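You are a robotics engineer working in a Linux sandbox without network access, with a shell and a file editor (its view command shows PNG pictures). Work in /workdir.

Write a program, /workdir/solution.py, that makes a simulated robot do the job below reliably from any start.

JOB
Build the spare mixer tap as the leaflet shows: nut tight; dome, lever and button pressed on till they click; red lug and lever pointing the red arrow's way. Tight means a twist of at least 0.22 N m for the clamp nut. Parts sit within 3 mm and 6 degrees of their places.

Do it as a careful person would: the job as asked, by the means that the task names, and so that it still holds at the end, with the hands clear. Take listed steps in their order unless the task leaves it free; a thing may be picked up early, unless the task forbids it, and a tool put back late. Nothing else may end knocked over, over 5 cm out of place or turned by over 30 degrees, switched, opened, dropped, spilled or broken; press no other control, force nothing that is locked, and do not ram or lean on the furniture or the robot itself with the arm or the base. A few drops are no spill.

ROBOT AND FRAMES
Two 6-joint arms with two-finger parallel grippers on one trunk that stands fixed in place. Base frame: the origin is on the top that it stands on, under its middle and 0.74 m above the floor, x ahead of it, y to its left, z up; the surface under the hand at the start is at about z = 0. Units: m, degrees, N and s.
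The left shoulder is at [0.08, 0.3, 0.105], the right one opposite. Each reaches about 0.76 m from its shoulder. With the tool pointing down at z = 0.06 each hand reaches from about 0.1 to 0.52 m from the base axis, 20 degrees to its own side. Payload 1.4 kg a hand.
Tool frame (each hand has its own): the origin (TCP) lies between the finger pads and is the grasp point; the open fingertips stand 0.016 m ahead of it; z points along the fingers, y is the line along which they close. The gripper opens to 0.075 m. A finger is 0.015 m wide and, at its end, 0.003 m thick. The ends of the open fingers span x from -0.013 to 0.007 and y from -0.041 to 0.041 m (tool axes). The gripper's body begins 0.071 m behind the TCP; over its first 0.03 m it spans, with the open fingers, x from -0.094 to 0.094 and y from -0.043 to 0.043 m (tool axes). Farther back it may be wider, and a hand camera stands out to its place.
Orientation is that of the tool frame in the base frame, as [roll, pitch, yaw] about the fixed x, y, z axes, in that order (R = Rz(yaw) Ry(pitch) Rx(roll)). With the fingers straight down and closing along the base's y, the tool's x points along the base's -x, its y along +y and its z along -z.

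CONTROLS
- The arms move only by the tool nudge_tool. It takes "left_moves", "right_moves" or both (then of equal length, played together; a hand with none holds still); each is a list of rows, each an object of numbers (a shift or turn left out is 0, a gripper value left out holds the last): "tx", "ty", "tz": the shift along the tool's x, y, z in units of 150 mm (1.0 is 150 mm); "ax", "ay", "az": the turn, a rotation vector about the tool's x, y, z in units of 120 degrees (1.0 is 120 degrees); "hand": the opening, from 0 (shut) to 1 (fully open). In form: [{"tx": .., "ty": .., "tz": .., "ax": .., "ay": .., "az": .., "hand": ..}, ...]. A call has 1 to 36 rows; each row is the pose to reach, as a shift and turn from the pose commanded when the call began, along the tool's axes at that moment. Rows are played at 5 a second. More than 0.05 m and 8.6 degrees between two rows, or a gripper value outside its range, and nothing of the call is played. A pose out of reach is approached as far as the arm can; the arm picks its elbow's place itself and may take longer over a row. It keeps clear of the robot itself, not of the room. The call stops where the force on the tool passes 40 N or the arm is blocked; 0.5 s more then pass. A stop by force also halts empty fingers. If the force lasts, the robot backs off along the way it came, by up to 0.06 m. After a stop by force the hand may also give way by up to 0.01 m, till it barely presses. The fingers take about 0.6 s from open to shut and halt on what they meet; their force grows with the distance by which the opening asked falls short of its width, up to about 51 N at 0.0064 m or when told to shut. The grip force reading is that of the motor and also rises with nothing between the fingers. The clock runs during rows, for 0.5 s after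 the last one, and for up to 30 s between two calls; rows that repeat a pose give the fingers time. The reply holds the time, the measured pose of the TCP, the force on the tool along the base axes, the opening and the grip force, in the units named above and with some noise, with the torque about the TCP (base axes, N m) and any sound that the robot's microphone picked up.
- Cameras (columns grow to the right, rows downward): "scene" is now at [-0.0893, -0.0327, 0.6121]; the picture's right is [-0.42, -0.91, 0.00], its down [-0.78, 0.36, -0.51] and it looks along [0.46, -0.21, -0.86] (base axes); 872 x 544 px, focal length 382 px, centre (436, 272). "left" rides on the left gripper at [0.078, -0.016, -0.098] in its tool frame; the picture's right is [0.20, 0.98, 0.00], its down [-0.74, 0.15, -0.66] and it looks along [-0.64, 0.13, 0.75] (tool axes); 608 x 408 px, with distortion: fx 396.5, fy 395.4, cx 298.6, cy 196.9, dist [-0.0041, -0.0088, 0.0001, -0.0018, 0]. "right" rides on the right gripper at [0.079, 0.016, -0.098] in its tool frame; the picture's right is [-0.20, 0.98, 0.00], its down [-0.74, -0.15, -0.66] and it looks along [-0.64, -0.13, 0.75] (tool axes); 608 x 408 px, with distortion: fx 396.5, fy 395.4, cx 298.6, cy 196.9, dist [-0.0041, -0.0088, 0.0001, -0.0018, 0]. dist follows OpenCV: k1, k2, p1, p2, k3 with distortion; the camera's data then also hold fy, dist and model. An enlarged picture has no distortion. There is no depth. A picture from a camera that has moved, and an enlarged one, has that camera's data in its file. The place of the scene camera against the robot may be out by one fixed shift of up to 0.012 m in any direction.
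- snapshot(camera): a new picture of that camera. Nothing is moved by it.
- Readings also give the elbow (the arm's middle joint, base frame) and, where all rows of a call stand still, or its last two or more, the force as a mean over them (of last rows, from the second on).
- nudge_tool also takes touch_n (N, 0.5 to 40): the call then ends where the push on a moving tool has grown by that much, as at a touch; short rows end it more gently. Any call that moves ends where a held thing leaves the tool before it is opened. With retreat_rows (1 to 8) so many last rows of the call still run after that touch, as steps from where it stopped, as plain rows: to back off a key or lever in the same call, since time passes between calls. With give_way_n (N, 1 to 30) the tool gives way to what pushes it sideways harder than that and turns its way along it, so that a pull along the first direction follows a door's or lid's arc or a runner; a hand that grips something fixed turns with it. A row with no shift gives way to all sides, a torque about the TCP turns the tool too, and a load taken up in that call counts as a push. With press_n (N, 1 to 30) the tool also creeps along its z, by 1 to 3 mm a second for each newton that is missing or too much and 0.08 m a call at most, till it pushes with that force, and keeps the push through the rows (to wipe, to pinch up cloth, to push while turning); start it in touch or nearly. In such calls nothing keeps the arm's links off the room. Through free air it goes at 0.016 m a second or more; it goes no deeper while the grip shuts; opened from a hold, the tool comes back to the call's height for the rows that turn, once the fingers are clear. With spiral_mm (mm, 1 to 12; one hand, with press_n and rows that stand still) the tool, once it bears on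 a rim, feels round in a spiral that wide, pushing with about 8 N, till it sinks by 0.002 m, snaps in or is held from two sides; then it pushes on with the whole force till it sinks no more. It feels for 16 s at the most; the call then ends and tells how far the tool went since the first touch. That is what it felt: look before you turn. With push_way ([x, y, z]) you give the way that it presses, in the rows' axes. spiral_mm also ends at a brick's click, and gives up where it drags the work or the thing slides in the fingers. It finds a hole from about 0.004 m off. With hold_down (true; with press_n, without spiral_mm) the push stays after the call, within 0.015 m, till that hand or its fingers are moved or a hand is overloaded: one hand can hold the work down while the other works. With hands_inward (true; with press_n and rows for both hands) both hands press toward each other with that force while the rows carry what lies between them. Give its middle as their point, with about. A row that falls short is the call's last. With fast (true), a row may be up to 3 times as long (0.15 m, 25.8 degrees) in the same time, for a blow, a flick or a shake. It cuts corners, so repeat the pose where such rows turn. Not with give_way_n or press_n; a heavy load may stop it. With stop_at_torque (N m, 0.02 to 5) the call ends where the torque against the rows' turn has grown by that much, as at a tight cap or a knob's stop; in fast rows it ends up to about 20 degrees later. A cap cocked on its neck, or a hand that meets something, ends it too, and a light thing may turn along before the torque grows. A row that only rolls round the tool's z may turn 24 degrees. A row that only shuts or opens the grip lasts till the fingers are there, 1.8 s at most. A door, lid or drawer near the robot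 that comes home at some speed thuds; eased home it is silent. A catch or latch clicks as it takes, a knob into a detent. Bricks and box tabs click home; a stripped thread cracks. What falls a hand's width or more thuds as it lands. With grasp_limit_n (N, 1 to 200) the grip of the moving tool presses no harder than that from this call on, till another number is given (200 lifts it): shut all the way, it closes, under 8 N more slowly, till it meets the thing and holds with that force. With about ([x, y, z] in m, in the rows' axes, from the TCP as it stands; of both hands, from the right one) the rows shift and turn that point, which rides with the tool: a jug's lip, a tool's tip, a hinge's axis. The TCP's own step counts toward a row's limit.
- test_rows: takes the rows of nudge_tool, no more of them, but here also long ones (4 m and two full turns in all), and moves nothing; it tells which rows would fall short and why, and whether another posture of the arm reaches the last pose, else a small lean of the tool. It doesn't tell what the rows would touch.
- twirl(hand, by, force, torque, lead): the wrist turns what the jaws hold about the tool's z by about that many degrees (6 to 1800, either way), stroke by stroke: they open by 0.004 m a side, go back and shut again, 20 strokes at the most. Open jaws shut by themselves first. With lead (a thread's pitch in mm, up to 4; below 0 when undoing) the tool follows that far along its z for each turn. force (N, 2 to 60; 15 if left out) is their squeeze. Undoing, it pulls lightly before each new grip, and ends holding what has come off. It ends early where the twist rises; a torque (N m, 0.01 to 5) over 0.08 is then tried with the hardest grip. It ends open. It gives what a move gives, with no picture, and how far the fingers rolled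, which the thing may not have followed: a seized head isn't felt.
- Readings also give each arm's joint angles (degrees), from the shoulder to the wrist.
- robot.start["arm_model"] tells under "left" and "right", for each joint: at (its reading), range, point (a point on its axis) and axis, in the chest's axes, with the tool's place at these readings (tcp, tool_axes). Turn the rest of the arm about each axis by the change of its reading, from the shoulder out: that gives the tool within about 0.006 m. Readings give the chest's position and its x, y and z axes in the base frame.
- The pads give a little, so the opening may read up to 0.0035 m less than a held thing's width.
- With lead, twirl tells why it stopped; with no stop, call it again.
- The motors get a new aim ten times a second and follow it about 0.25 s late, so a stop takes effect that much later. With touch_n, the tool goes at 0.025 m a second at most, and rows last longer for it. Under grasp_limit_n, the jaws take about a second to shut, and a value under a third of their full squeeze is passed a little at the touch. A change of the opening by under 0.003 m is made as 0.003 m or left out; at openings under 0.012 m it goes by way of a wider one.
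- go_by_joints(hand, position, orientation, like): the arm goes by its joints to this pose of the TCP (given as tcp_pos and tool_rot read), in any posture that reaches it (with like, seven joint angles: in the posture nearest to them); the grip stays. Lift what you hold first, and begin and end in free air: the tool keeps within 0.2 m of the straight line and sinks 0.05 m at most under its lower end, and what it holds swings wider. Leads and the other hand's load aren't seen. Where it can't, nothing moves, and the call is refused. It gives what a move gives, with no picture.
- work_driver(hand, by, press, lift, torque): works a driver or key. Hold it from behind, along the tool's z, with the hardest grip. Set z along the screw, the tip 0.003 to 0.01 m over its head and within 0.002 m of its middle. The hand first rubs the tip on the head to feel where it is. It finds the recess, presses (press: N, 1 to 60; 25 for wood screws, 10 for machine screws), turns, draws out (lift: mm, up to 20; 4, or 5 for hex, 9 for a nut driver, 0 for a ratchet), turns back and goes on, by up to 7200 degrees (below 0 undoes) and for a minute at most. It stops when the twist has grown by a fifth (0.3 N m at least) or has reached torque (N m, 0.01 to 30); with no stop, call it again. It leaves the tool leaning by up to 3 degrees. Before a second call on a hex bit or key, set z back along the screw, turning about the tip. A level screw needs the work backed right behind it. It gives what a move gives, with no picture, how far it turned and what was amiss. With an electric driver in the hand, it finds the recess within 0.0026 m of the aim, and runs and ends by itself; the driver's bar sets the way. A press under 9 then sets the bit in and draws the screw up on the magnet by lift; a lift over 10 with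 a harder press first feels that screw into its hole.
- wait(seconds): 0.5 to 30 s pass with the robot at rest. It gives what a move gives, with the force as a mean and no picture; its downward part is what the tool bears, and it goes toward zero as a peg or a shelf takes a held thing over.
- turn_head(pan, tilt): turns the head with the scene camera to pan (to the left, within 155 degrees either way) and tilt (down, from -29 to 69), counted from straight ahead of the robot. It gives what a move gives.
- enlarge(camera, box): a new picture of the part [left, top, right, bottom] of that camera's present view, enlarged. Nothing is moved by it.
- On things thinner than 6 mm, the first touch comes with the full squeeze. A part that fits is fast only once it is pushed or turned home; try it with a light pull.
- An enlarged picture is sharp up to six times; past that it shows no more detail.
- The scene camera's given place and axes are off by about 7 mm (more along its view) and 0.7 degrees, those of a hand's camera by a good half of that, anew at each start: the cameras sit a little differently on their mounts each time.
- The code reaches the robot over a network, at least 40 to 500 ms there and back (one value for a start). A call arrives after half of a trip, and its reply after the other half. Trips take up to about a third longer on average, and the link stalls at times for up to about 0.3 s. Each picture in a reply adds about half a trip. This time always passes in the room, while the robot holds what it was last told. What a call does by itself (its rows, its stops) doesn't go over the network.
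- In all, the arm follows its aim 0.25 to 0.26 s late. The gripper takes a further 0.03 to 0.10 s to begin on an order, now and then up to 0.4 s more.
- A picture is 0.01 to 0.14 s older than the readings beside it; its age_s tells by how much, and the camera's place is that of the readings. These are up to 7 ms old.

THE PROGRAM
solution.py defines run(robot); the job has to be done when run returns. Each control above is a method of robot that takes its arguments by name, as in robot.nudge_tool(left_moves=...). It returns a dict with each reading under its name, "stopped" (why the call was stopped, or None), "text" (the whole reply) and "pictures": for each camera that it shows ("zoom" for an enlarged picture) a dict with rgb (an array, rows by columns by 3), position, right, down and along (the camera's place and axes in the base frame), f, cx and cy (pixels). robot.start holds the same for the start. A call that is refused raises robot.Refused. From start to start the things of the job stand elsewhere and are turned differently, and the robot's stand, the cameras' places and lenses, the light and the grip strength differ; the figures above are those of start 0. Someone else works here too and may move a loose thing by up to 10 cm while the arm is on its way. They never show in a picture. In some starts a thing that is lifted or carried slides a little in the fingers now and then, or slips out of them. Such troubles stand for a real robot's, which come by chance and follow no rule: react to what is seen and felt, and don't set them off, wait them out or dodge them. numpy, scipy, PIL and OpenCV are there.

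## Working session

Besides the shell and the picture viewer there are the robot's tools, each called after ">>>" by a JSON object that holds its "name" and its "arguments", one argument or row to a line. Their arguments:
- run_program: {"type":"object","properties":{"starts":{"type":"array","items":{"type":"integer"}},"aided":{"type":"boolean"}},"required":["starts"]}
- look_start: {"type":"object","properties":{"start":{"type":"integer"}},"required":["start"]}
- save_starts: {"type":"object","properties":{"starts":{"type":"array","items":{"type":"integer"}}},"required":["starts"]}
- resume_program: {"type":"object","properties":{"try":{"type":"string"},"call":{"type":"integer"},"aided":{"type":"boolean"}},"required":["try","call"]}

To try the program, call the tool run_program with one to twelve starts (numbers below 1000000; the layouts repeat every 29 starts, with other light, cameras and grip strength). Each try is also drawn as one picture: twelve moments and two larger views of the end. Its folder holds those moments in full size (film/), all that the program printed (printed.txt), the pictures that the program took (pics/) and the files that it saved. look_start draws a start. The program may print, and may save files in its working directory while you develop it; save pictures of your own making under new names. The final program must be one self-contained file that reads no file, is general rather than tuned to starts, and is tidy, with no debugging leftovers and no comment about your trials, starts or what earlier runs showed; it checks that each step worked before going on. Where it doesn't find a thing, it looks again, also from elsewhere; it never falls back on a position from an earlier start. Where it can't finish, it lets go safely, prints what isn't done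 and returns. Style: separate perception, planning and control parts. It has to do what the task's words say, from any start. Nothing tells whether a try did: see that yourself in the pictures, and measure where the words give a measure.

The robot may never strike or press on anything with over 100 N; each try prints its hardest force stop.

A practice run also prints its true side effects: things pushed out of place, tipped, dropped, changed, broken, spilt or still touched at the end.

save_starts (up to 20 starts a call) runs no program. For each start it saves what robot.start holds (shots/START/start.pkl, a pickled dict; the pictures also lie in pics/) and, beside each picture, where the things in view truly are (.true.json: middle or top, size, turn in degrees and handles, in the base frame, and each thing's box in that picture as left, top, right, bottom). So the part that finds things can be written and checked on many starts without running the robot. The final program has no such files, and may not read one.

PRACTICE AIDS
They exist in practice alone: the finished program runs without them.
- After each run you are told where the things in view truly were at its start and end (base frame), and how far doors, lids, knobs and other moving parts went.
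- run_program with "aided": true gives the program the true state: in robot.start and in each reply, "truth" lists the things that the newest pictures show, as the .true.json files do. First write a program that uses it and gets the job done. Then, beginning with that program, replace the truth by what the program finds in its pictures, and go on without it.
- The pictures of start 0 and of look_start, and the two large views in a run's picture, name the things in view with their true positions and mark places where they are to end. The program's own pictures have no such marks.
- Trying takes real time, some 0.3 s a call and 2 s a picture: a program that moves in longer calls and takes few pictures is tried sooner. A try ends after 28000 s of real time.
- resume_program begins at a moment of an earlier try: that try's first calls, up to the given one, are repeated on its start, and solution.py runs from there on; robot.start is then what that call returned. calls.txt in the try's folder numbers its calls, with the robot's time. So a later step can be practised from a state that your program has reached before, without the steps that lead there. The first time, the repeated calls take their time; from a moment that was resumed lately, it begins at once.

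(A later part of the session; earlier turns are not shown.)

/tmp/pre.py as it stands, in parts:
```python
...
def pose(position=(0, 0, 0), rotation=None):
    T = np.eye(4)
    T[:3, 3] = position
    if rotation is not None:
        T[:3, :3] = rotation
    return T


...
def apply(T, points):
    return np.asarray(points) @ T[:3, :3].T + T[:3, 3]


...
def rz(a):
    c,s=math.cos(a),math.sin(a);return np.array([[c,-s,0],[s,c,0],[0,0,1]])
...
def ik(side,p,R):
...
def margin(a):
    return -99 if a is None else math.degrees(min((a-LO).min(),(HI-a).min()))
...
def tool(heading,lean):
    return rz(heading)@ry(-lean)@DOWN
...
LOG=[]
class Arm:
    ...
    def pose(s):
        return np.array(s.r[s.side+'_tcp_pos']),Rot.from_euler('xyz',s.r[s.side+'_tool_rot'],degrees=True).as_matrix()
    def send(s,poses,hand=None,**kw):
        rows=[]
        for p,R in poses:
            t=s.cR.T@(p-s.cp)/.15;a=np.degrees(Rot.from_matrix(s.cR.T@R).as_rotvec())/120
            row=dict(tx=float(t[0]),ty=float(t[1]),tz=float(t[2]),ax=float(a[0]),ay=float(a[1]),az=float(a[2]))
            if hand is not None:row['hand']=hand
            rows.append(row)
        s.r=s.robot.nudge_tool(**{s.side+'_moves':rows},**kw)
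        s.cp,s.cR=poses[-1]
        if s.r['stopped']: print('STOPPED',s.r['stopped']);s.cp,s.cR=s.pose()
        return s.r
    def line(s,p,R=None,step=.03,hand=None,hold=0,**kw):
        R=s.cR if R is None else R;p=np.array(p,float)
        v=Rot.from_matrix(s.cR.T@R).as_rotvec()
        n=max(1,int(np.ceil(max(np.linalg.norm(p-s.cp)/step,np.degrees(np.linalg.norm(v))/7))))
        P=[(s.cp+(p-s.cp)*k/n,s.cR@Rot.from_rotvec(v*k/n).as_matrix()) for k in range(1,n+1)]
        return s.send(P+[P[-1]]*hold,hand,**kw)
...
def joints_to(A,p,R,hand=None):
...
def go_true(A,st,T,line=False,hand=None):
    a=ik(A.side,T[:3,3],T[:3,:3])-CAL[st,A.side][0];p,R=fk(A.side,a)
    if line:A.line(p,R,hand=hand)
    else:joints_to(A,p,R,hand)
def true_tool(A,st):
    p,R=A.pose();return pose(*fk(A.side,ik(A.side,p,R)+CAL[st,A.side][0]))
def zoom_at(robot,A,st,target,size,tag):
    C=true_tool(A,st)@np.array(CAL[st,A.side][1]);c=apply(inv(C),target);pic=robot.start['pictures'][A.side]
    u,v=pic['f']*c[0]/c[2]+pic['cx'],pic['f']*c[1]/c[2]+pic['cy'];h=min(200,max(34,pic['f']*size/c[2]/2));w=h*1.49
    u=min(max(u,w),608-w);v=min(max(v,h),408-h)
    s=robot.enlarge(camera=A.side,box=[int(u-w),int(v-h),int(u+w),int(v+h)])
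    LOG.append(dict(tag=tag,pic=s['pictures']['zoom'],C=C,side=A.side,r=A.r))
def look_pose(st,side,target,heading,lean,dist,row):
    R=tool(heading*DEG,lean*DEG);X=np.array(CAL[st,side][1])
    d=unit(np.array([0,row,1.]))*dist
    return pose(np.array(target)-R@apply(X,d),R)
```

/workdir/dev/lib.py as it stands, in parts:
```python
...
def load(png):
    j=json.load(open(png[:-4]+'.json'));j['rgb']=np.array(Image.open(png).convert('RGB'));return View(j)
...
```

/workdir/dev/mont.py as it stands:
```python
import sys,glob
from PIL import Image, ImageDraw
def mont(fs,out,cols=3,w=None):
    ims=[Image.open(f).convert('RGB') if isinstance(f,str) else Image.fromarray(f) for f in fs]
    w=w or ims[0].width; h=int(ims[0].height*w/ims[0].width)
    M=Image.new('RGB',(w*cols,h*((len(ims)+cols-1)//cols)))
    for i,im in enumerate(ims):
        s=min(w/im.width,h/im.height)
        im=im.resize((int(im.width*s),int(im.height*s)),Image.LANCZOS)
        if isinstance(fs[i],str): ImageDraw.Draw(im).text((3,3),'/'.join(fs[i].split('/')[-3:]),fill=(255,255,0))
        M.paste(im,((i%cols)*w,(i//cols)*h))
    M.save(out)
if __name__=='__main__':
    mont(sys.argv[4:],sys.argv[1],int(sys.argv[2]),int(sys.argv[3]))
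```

View /tmp/a.png

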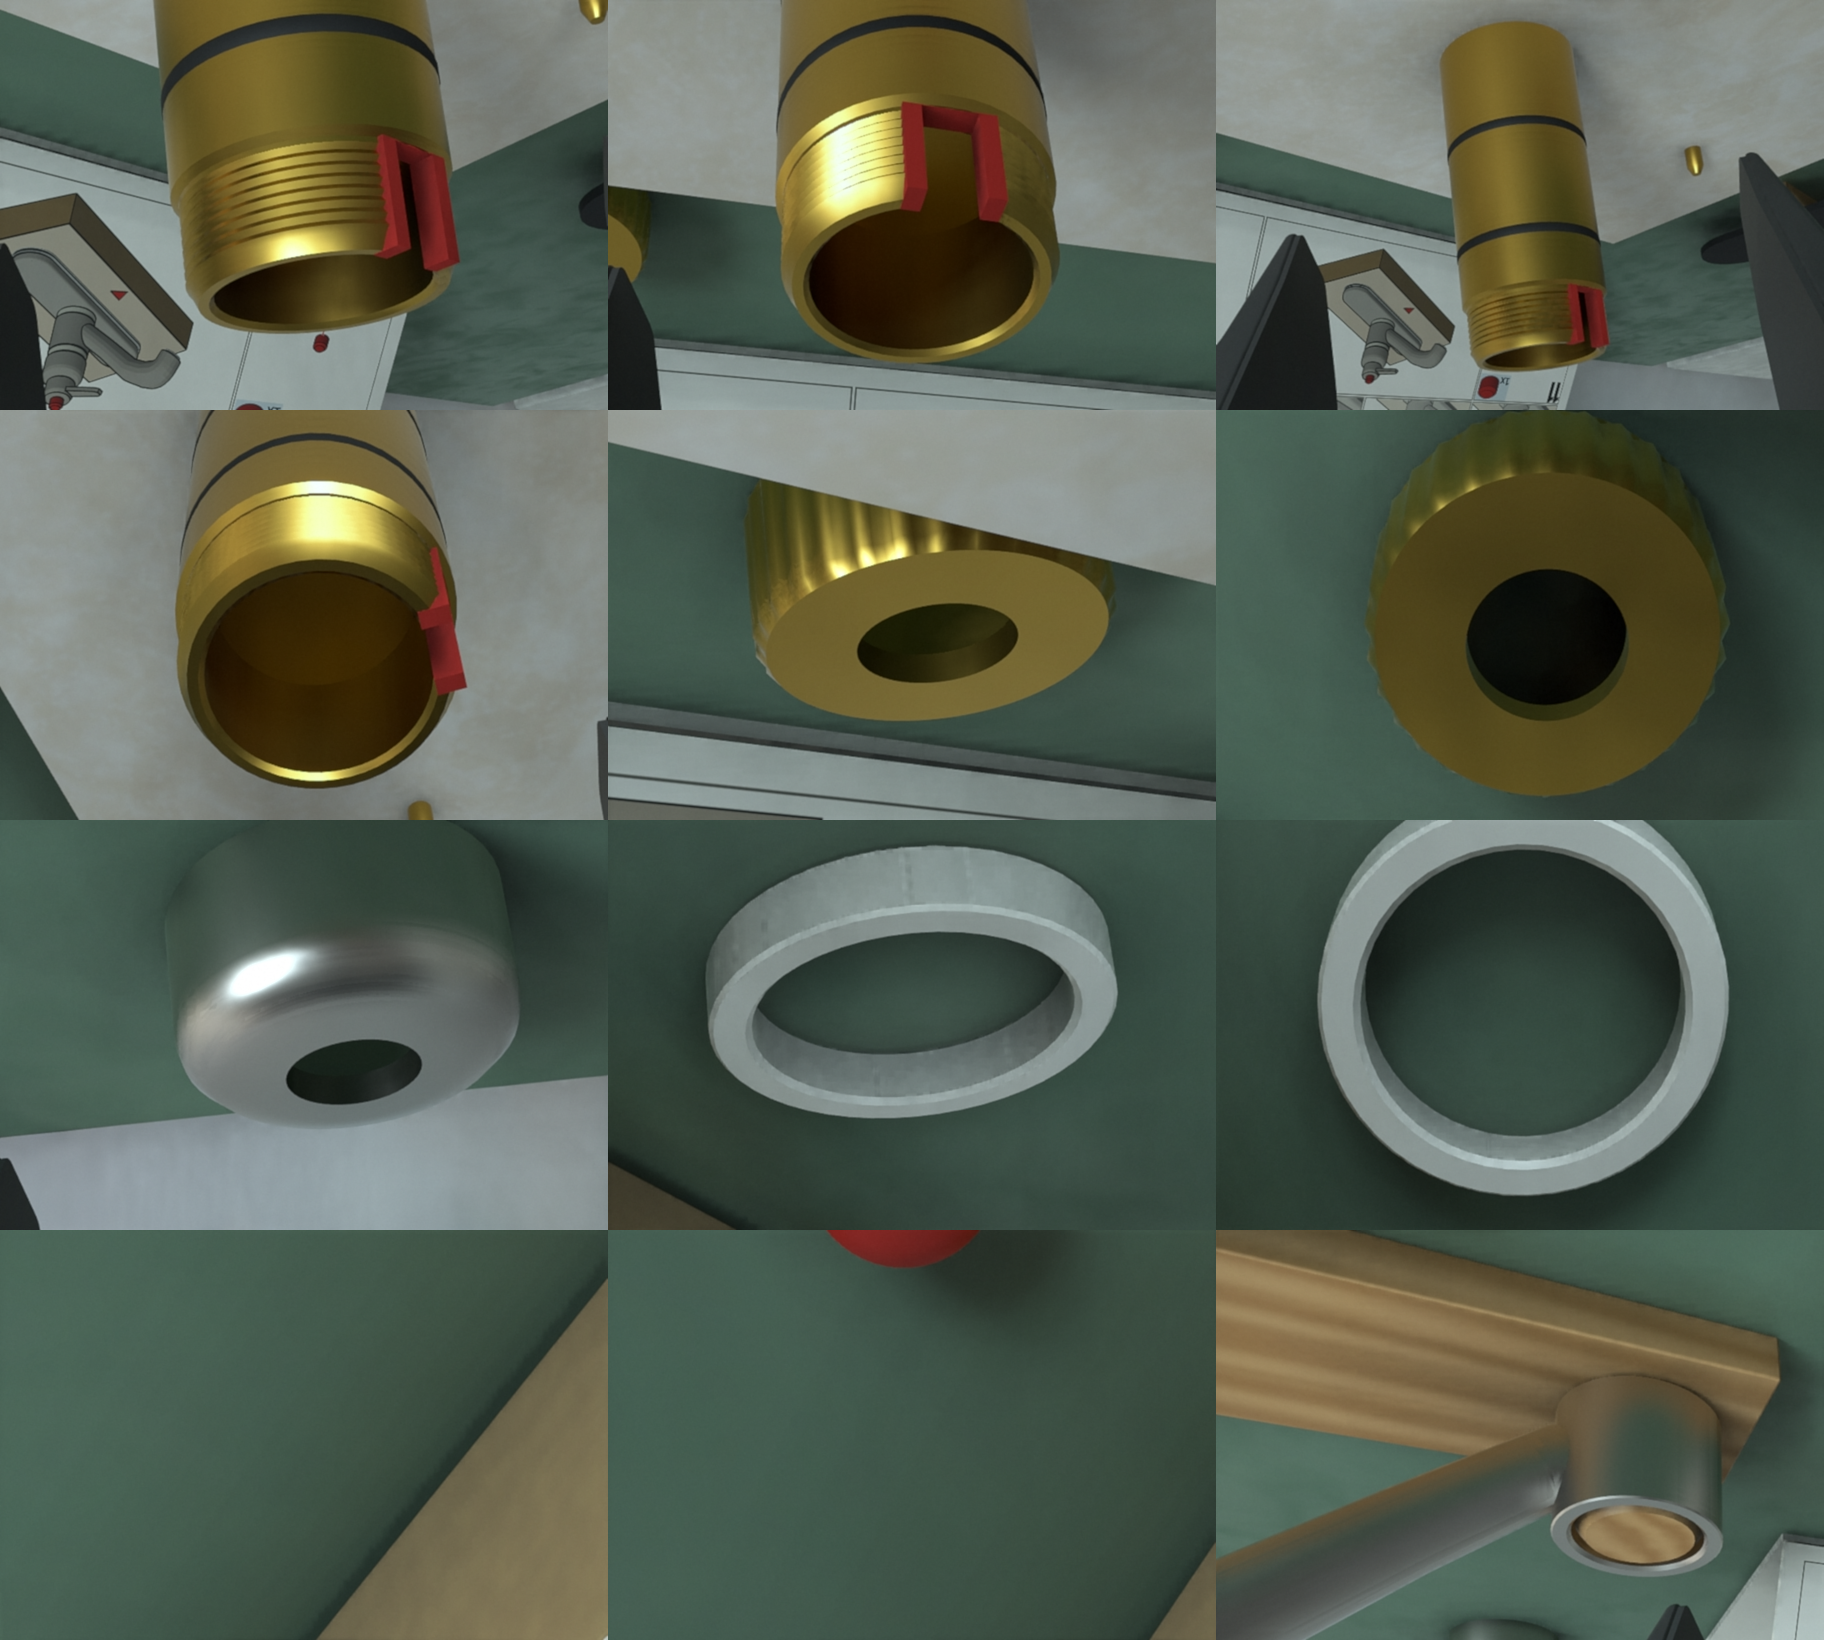

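View /tmp/b.png

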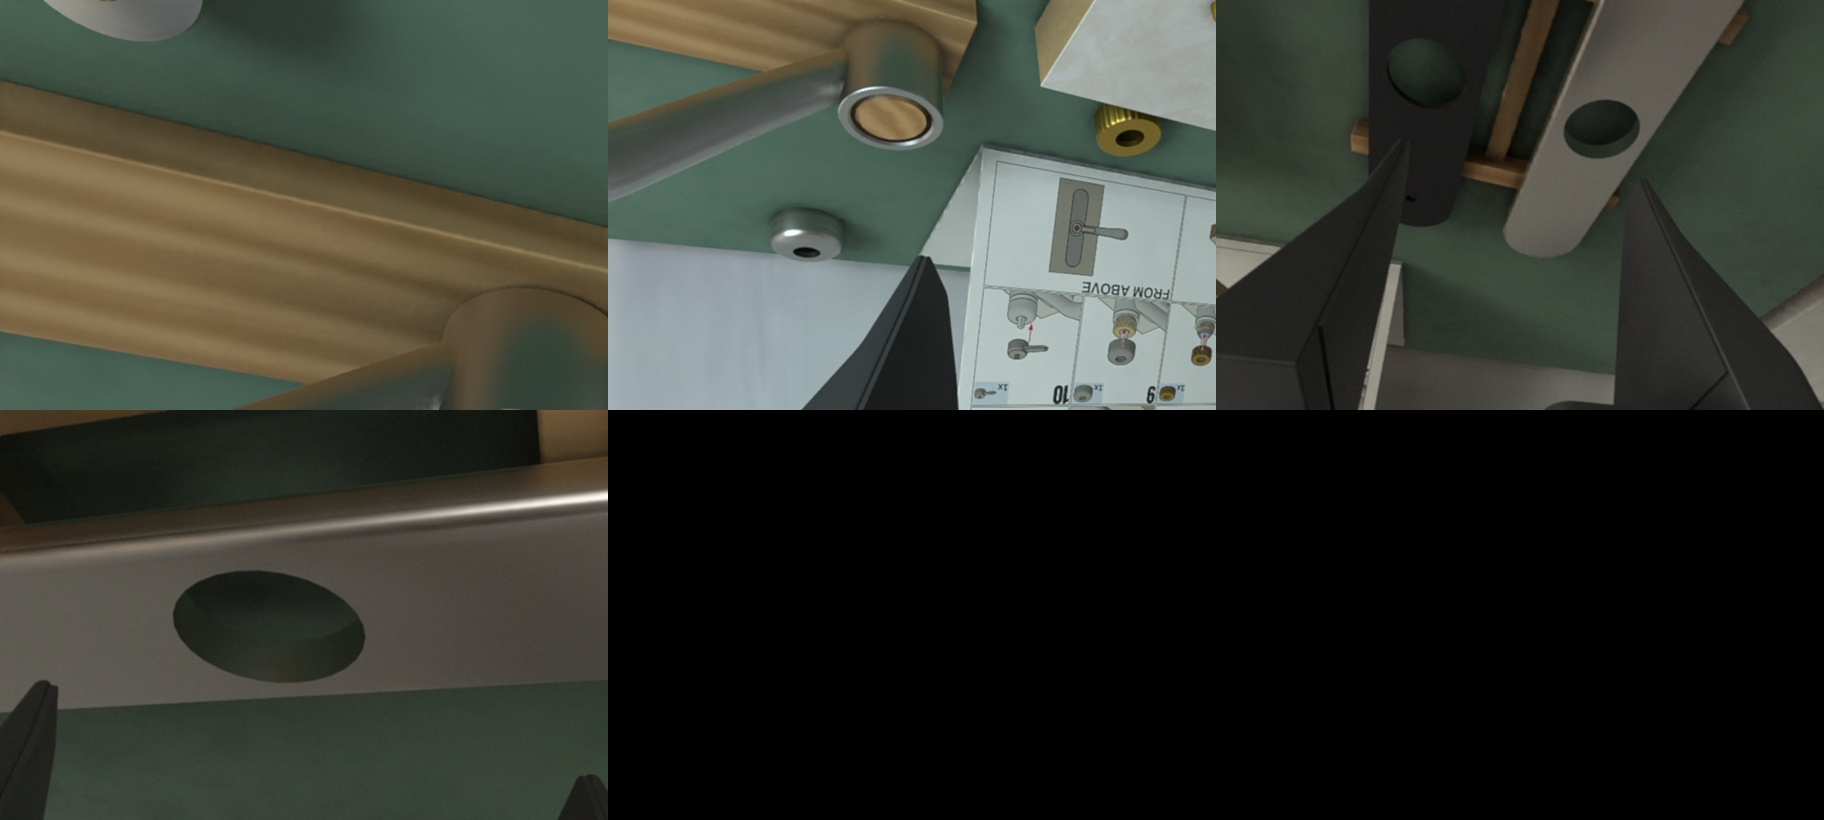

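View /tmp/c.png

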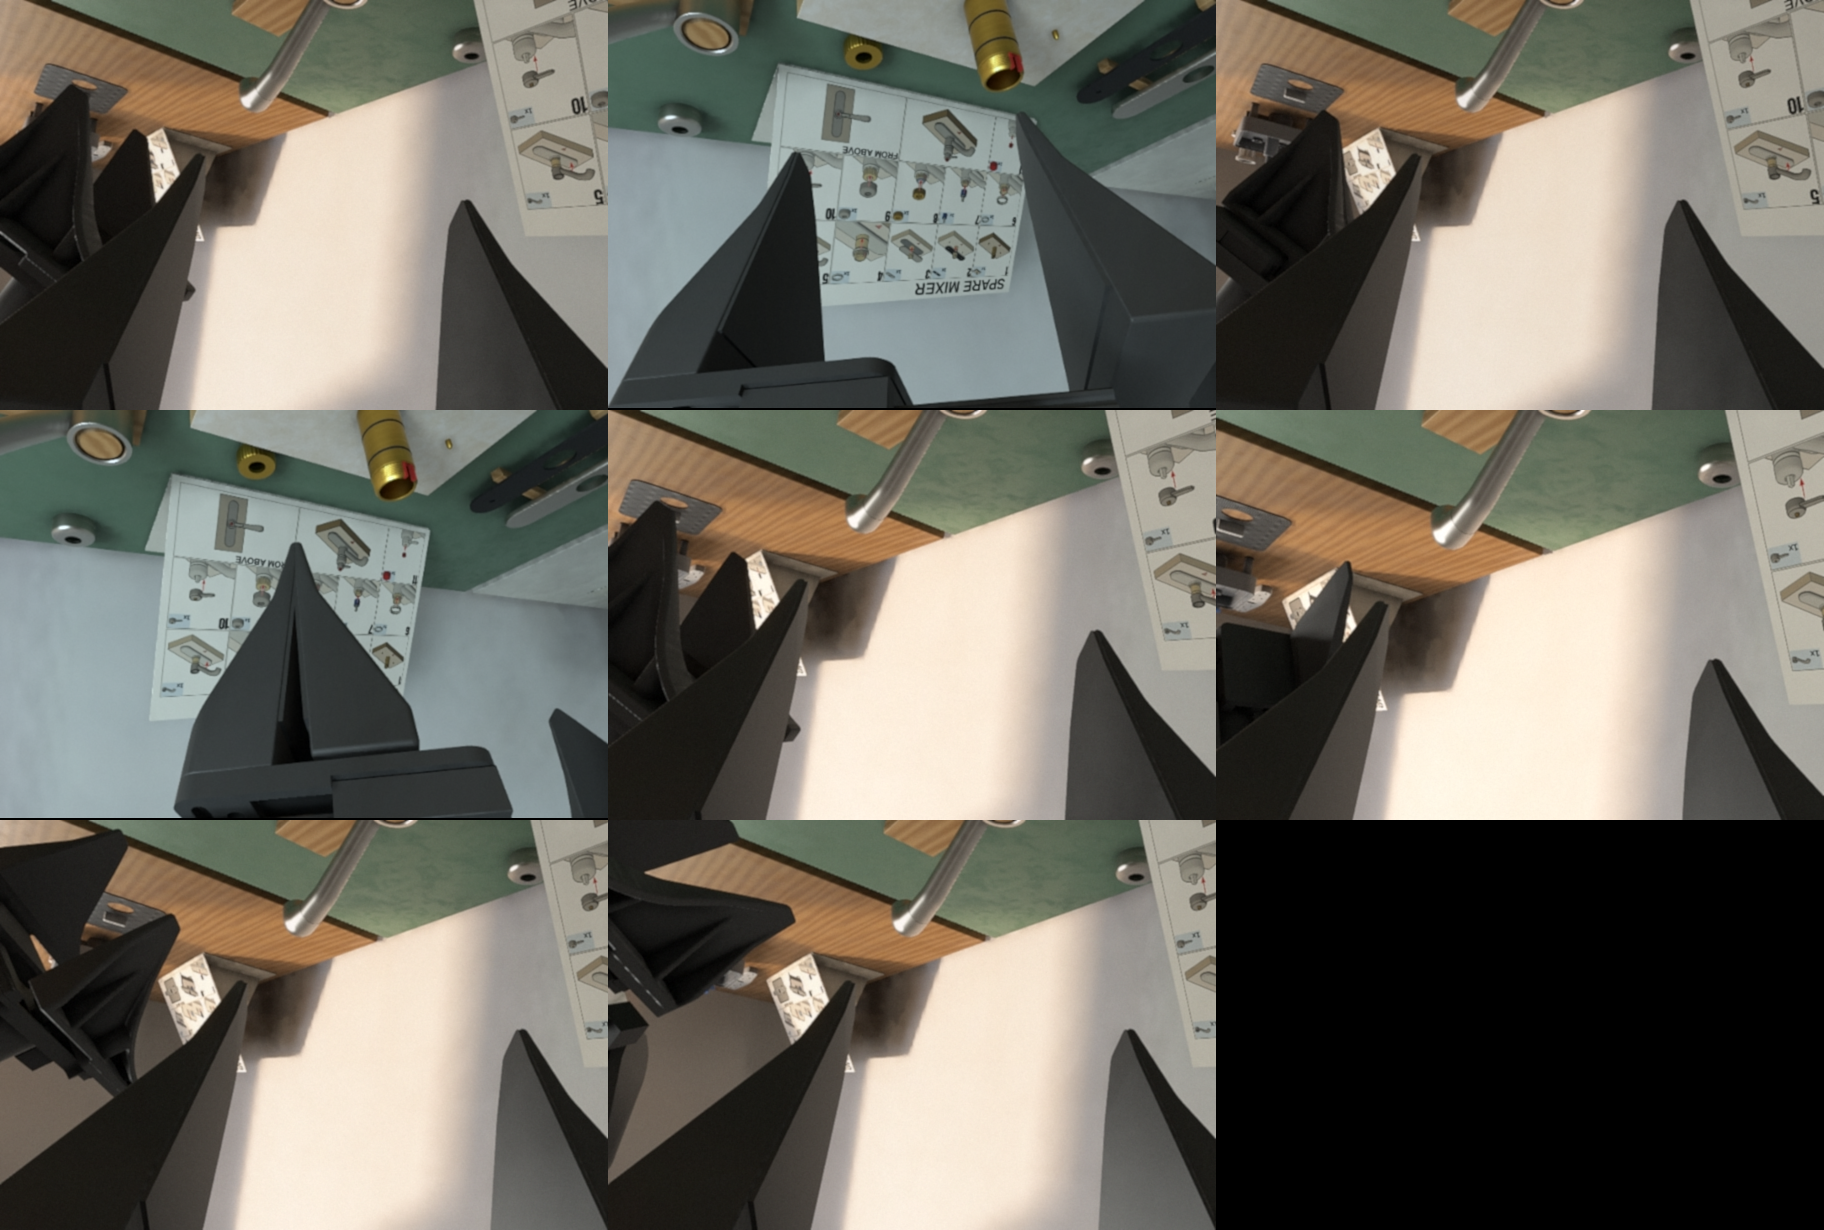

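```bash
cd /workdir/dev; python3 - <<'EOF'
from lib import *
L=pickle.load(open(sorted(glob.glob('../runs/*/log.pkl'))[-1],'rb'))
for i in (7,8,9,10,11,12,13,16):
    e=L[i];r=e.get('r2',e['r']);print(i,e['tag'],r['right_tcp_pos'],r['right_tool_rot'],r['right_joint angles'],[l for l in r['text'].split('\n') if not l.startswith(('left_','right_','chest','head','time','right joints'))])
EOF
```

```text
7 ring [0.1249, 0.0036, 0.0461] [179.6, 31.4, -107.3] [78.7, -6.8, 0.0, 132.2, 23.4, 92.7, 5.1] []
8 ring [0.1393, 0.0335, 0.0644] [-179.2, -0.6, -107.2] [76.5, 27.0, 0.0, 84.9, 68.7, 90.8, 3.7] []
9 button [0.1928, -0.2155, 0.1363] [179.5, 30.8, -142.3] [29.5, -45.4, 0.0, 131.8, 63.1, 85.3, -7.0] ["right hand out of reach, approached as far as the arm can: row 3 (row 3: the arm would meet the robot's body; short by 0.027 m and 0.0 degrees)"]
10 button [0.2169, -0.1949, 0.1367] [-179.9, 10.9, -142.1] [34.1, -18.7, 0.0, 116.6, 71.2, 89.3, -3.8] []
11 lever [0.211, -0.2164, 0.1608] [179.1, 30.7, -143.5] [24.9, -39.7, 0.0, 124.5, 65.3, 83.2, -10.0] []
12 lever [0.2067, -0.2076, 0.1751] [178.0, 20.1, -146.5] [30.0, -28.7, 0.0, 114.1, 74.6, 86.8, -3.3] []
13 spout [0.1958, -0.22, 0.2244] [178.1, 30.0, -143.9] [25.6, -35.9, 0.0, 107.0, 79.6, 82.9, -9.2] []
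16 grip [0.1775, -0.1683, 0.2717] [178.0, 28.6, -143.5] [49.4, -25.6, 0.0, 89.8, 87.5, 94.3, 11.4] []
```

```bash
cd /workdir/dev; python3 - <<'EOF'
s=open('pre.py').read()
s=s.replace("if s.r['stopped']: print('STOPPED',s.r['stopped']);s.cp,s.cR=s.pose()","if s.r['stopped'] or 'out of reach' in s.r['text']: print('STOPPED',s.r['stopped'],extra(s.r));s.cp,s.cR=s.pose()")
s+='''
def extra(r): return [l for l in r['text'].split('\\n') if not l.startswith(('left_','right_','chest','head','time','right joints','left joints'))]
def rows_of(A,poses):
    rows=[]
    for p,R in poses:
        t=A.cR.T@(p-A.cp)/.15;a=np.degrees(Rot.from_matrix(A.cR.T@R).as_rotvec())/120
        rows.append(dict(tx=float(t[0]),ty=float(t[1]),tz=float(t[2]),ax=float(a[0]),ay=float(a[1]),az=float(a[2])))
    return rows
'''
open('pre.py','w').write(s)
EOF
cat pre.py > ../solution.py; cat >> ../solution.py <<'EOF'
def run(robot):
    st=8;rad=math.radians
    R=Arm(robot,'right');L=Arm(robot,'left')
    for A in (R,L): joints_to(A,A.cp-[.06,0,-.07],tool(0,rad(20)))
    def view(A,target,size,heading,lean,dist,row,tag):
        T=look_pose(st,A.side,target,heading,lean,dist,row)
        U=T.copy();U[2,3]=max(U[2,3],.18);U[:3,:3]=tool(rad(heading),rad(max(lean,20)))
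        m=min(margin(ik(A.side,X[:3,3],X[:3,:3])) for X in (T,U))
        if m<1:print(tag,T[:3,3].round(3),round(m));return
        go_true(A,st,U);go_true(A,st,T,True);zoom_at(robot,A,st,target,size,tag);go_true(A,st,U,True)
    view(R,[.219,-.194,.005],.03,80,28,.16,-.2,'button')
    view(R,[.219,-.194,.005],.03,40,0,.16,-.3,'button')
    view(R,[.214,-.335,.026],.065,-40,5,.16,-.2,'cart')
    view(R,[.214,-.335,.026],.065,30,5,.16,-.2,'cart')
    view(R,[.282,-.337,.017],.07,10,20,.17,-.2,'lever')
    view(R,[.282,-.337,.017],.07,-60,15,.18,-.2,'lever')
    view(R,[.282,-.337,.017],.07,45,10,.18,-.2,'lever')
    view(R,[.378,-.304,.077],.22,0,30,.24,-.2,'spout')
    view(R,[.378,-.34,.09],.22,-40,25,.24,-.25,'spout')
    view(R,[.378,-.3,.09],.22,40,25,.24,-.25,'spout')
    # gripper views
    go_true(R,st,pose((.3,-.08,.2),tool(rad(20),rad(30))))
    T=look_pose(st,'left',[.27,-.08,.25],-62,45,.3,-.25);go_true(L,st,T)
    for h,l,ro,hand in ((25,30,0,1),(25,30,0,0),(60,30,0,1),(100,70,0,1),(30,70,90,1),(30,70,-90,1)):
        T=pose((.3,-.08,.2),tool(rad(h),rad(l))@rz(rad(ro)))
        go_true(R,st,T,hand=hand);R.line(R.cp,hold=3)
        zoom_at(robot,L,st,apply(T,[0,0,-.06]),.24,'grip');LOG[-1]['other']=true_tool(R,st);LOG[-1]['r2']=R.r
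    go_true(R,st,pose((.3,-.08,.2),tool(rad(25),rad(30))))
    joints_to(L,[.33,.3,.18],tool(0,rad(20)))
    # stiffness
    for h,l in ((40,25),(40,0)):
        go_true(R,st,pose((.27,-.07,.14),tool(rad(h),rad(l))),hand=0)
        go_true(R,st,pose((.27,-.07,.06),tool(rad(h),rad(l))),True)
        for k in range(12):
            R.line(R.cp-[0,0,.003],hold=2);LOG.append(dict(tag='stiff',cp=R.cp,cR=R.cR,r=R.r))
            if R.r['right_force'][2]>24:break
        go_true(R,st,pose((.27,-.07,.14),tool(rad(h),rad(l))),True)
    joints_to(R,[.36,-.3,.18],tool(0,rad(20)))
    # self collision map
    for az in (0,):
      for z in (.015,.1,.18):
        for l in (-15,0,15,30):
            for psi in (0,45,90,-45,-90):
                if z>.15 and (l<10 or abs(psi)>50):continue
                Rr=tool(rad(az+psi),rad(l));rs=np.arange(.36,.045,-.01)
                P=[(np.array([.06+r*math.cos(rad(az)),-.3+r*math.sin(rad(az)),z]),Rr) for r in rs]
                r=robot.test_rows(right_moves=rows_of(R,P));LOG.append(dict(tag='self',P=P,text=r['text'],k=(z,l,psi)))
    print(r)
    pickle.dump(LOG,open('log.pkl','wb'))
EOF
```

```text
(no output)
```

>>> {"name": "run_program", "arguments": {
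  "starts": [8]
}}

```text
start 8: the program ran to its end; ended at 140 s after 143 calls; force stops 0; side effects: none; picture: runs/007_start8/film.png
truly, at the start (base frame, m): mixer tap body middle [0.269, 0.002, 0.064], turned -90.0 degrees; deck gasket middle [0.254, 0.299, 0.016], turned -4.0 degrees; deck plate middle [0.261, 0.39, 0.02], turned -4.0 degrees; bearing ring middle [0.164, -0.242, 0.004], turned -78.0 degrees; swivel spout middle [0.378, -0.304, 0.077], turned 0.0 degrees; bearing ring middle [0.131, 0.029, 0.004], turned 117.0 degrees; tap cartridge middle [0.214, -0.335, 0.026], turned -75.0 degrees; clamp nut middle [0.4, -0.06, 0.009], turned 10.0 degrees; dome cover middle [0.605, -0.237, 0.013], turned -48.0 degrees; steel lever middle [0.282, -0.337, 0.017], turned -15.0 degrees; lever button middle [0.219, -0.194, 0.005], turned -28.0 degrees; spout stand middle [0.378, -0.298, 0.029], turned -90.0 degrees; plate rest middle [0.257, 0.345, 0.007], turned -94.0 degrees; leaflet middle [0.554, 0.07, 0.133], turned -90.0 degrees
truly, at the end (base frame, m): mixer tap body middle [0.269, 0.002, 0.064], turned -90.0 degrees; deck gasket middle [0.254, 0.299, 0.016], turned -4.0 degrees; deck plate middle [0.261, 0.39, 0.02], turned -4.0 degrees; bearing ring middle [0.164, -0.242, 0.004], turned -78.0 degrees; swivel spout middle [0.378, -0.304, 0.077], turned 0.0 degrees; bearing ring middle [0.131, 0.029, 0.004], turned 117.0 degrees; tap cartridge middle [0.214, -0.335, 0.026], turned -75.0 degrees; clamp nut middle [0.4, -0.06, 0.009], turned 10.0 degrees; dome cover middle [0.605, -0.237, 0.013], turned -48.0 degrees; steel lever middle [0.282, -0.337, 0.017], turned -15.0 degrees; lever button middle [0.219, -0.194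, 0.005], turned -28.0 degrees; spout stand middle [0.378, -0.298, 0.029], turned -90.0 degrees; plate rest middle [0.257, 0.345, 0.007], turned -94.0 degrees; leaflet middle [0.554, 0.07, 0.133], turned -90.0 degrees
{'stopped': None, 'text': 'right hand would fall short: row 26, 27, 28, 29, 30, 31, 32 (row 26: joint 4 at its end (1 is at the shoulder); short by 0.011 m and 0.0 degrees; no clear posture reaches the last pose from here; it does with the tool turned by [-2.0, -28.0, 11.0] degrees about the base axes)', 'right hand would fall short': 'row 26, 27, 28, 29, 30, 31, 32 (row 26: joint 4 at its end (1 is at the shoulder); short by 0.011 m and 0.0 degrees; no clear posture reaches the last pose from here; it does with the tool turned by [-2.0, -28.0, 11.0] degrees about the base axes)', 'pictures': {}}
```

```bash
cd /workdir/dev; python3 - <<'EOF'
from lib import *
L=pickle.load(open(sorted(glob.glob('../runs/*/log.pkl'))[-1],'rb'))
print([(i,e['tag']) for i,e in enumerate(L) if 'pic' in e])
mont([e['pic']['rgb'] for e in L if 'pic' in e and e['tag']!='grip'],'/tmp/a.png',3,500)
mont([e['pic']['rgb'] for e in L if e['tag'] in('grip','own')],'/tmp/c.png',3,608)
for e in [e for e in L if e['tag']=='self'][:3]:print(e['k'],e['text'][:700])
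EOF
```

```text
[(0, 'button'), (1, 'button'), (2, 'cart'), (3, 'cart'), (4, 'lever'), (5, 'lever'), (6, 'lever'), (7, 'spout'), (8, 'spout'), (9, 'spout'), (10, 'grip'), (11, 'grip'), (12, 'grip'), (13, 'grip'), (14, 'grip'), (15, 'grip')]
(0.015, -15, 0) right hand would fall short: row 24, 25, 26, 27, 28, 29, 30, 31, 32 (row 24: the arm would meet the robot's body; short by 0.005 m and 0.0 degrees; no clear posture reaches the last pose from here)
(0.015, -15, 45) right hand would fall short: row 25, 26, 27, 28, 29, 30, 31, 32 (row 25: the arm would meet the robot's body; short by 0.005 m and 0.0 degrees; no clear posture reaches the last pose from here)
(0.015, -15, 90) right hand would fall short: row 28, 29, 30, 31, 32 (row 28: the arm would meet the robot's body; short by 0.009 m and 0.0 degrees; no clear posture reaches the last pose from here)
```

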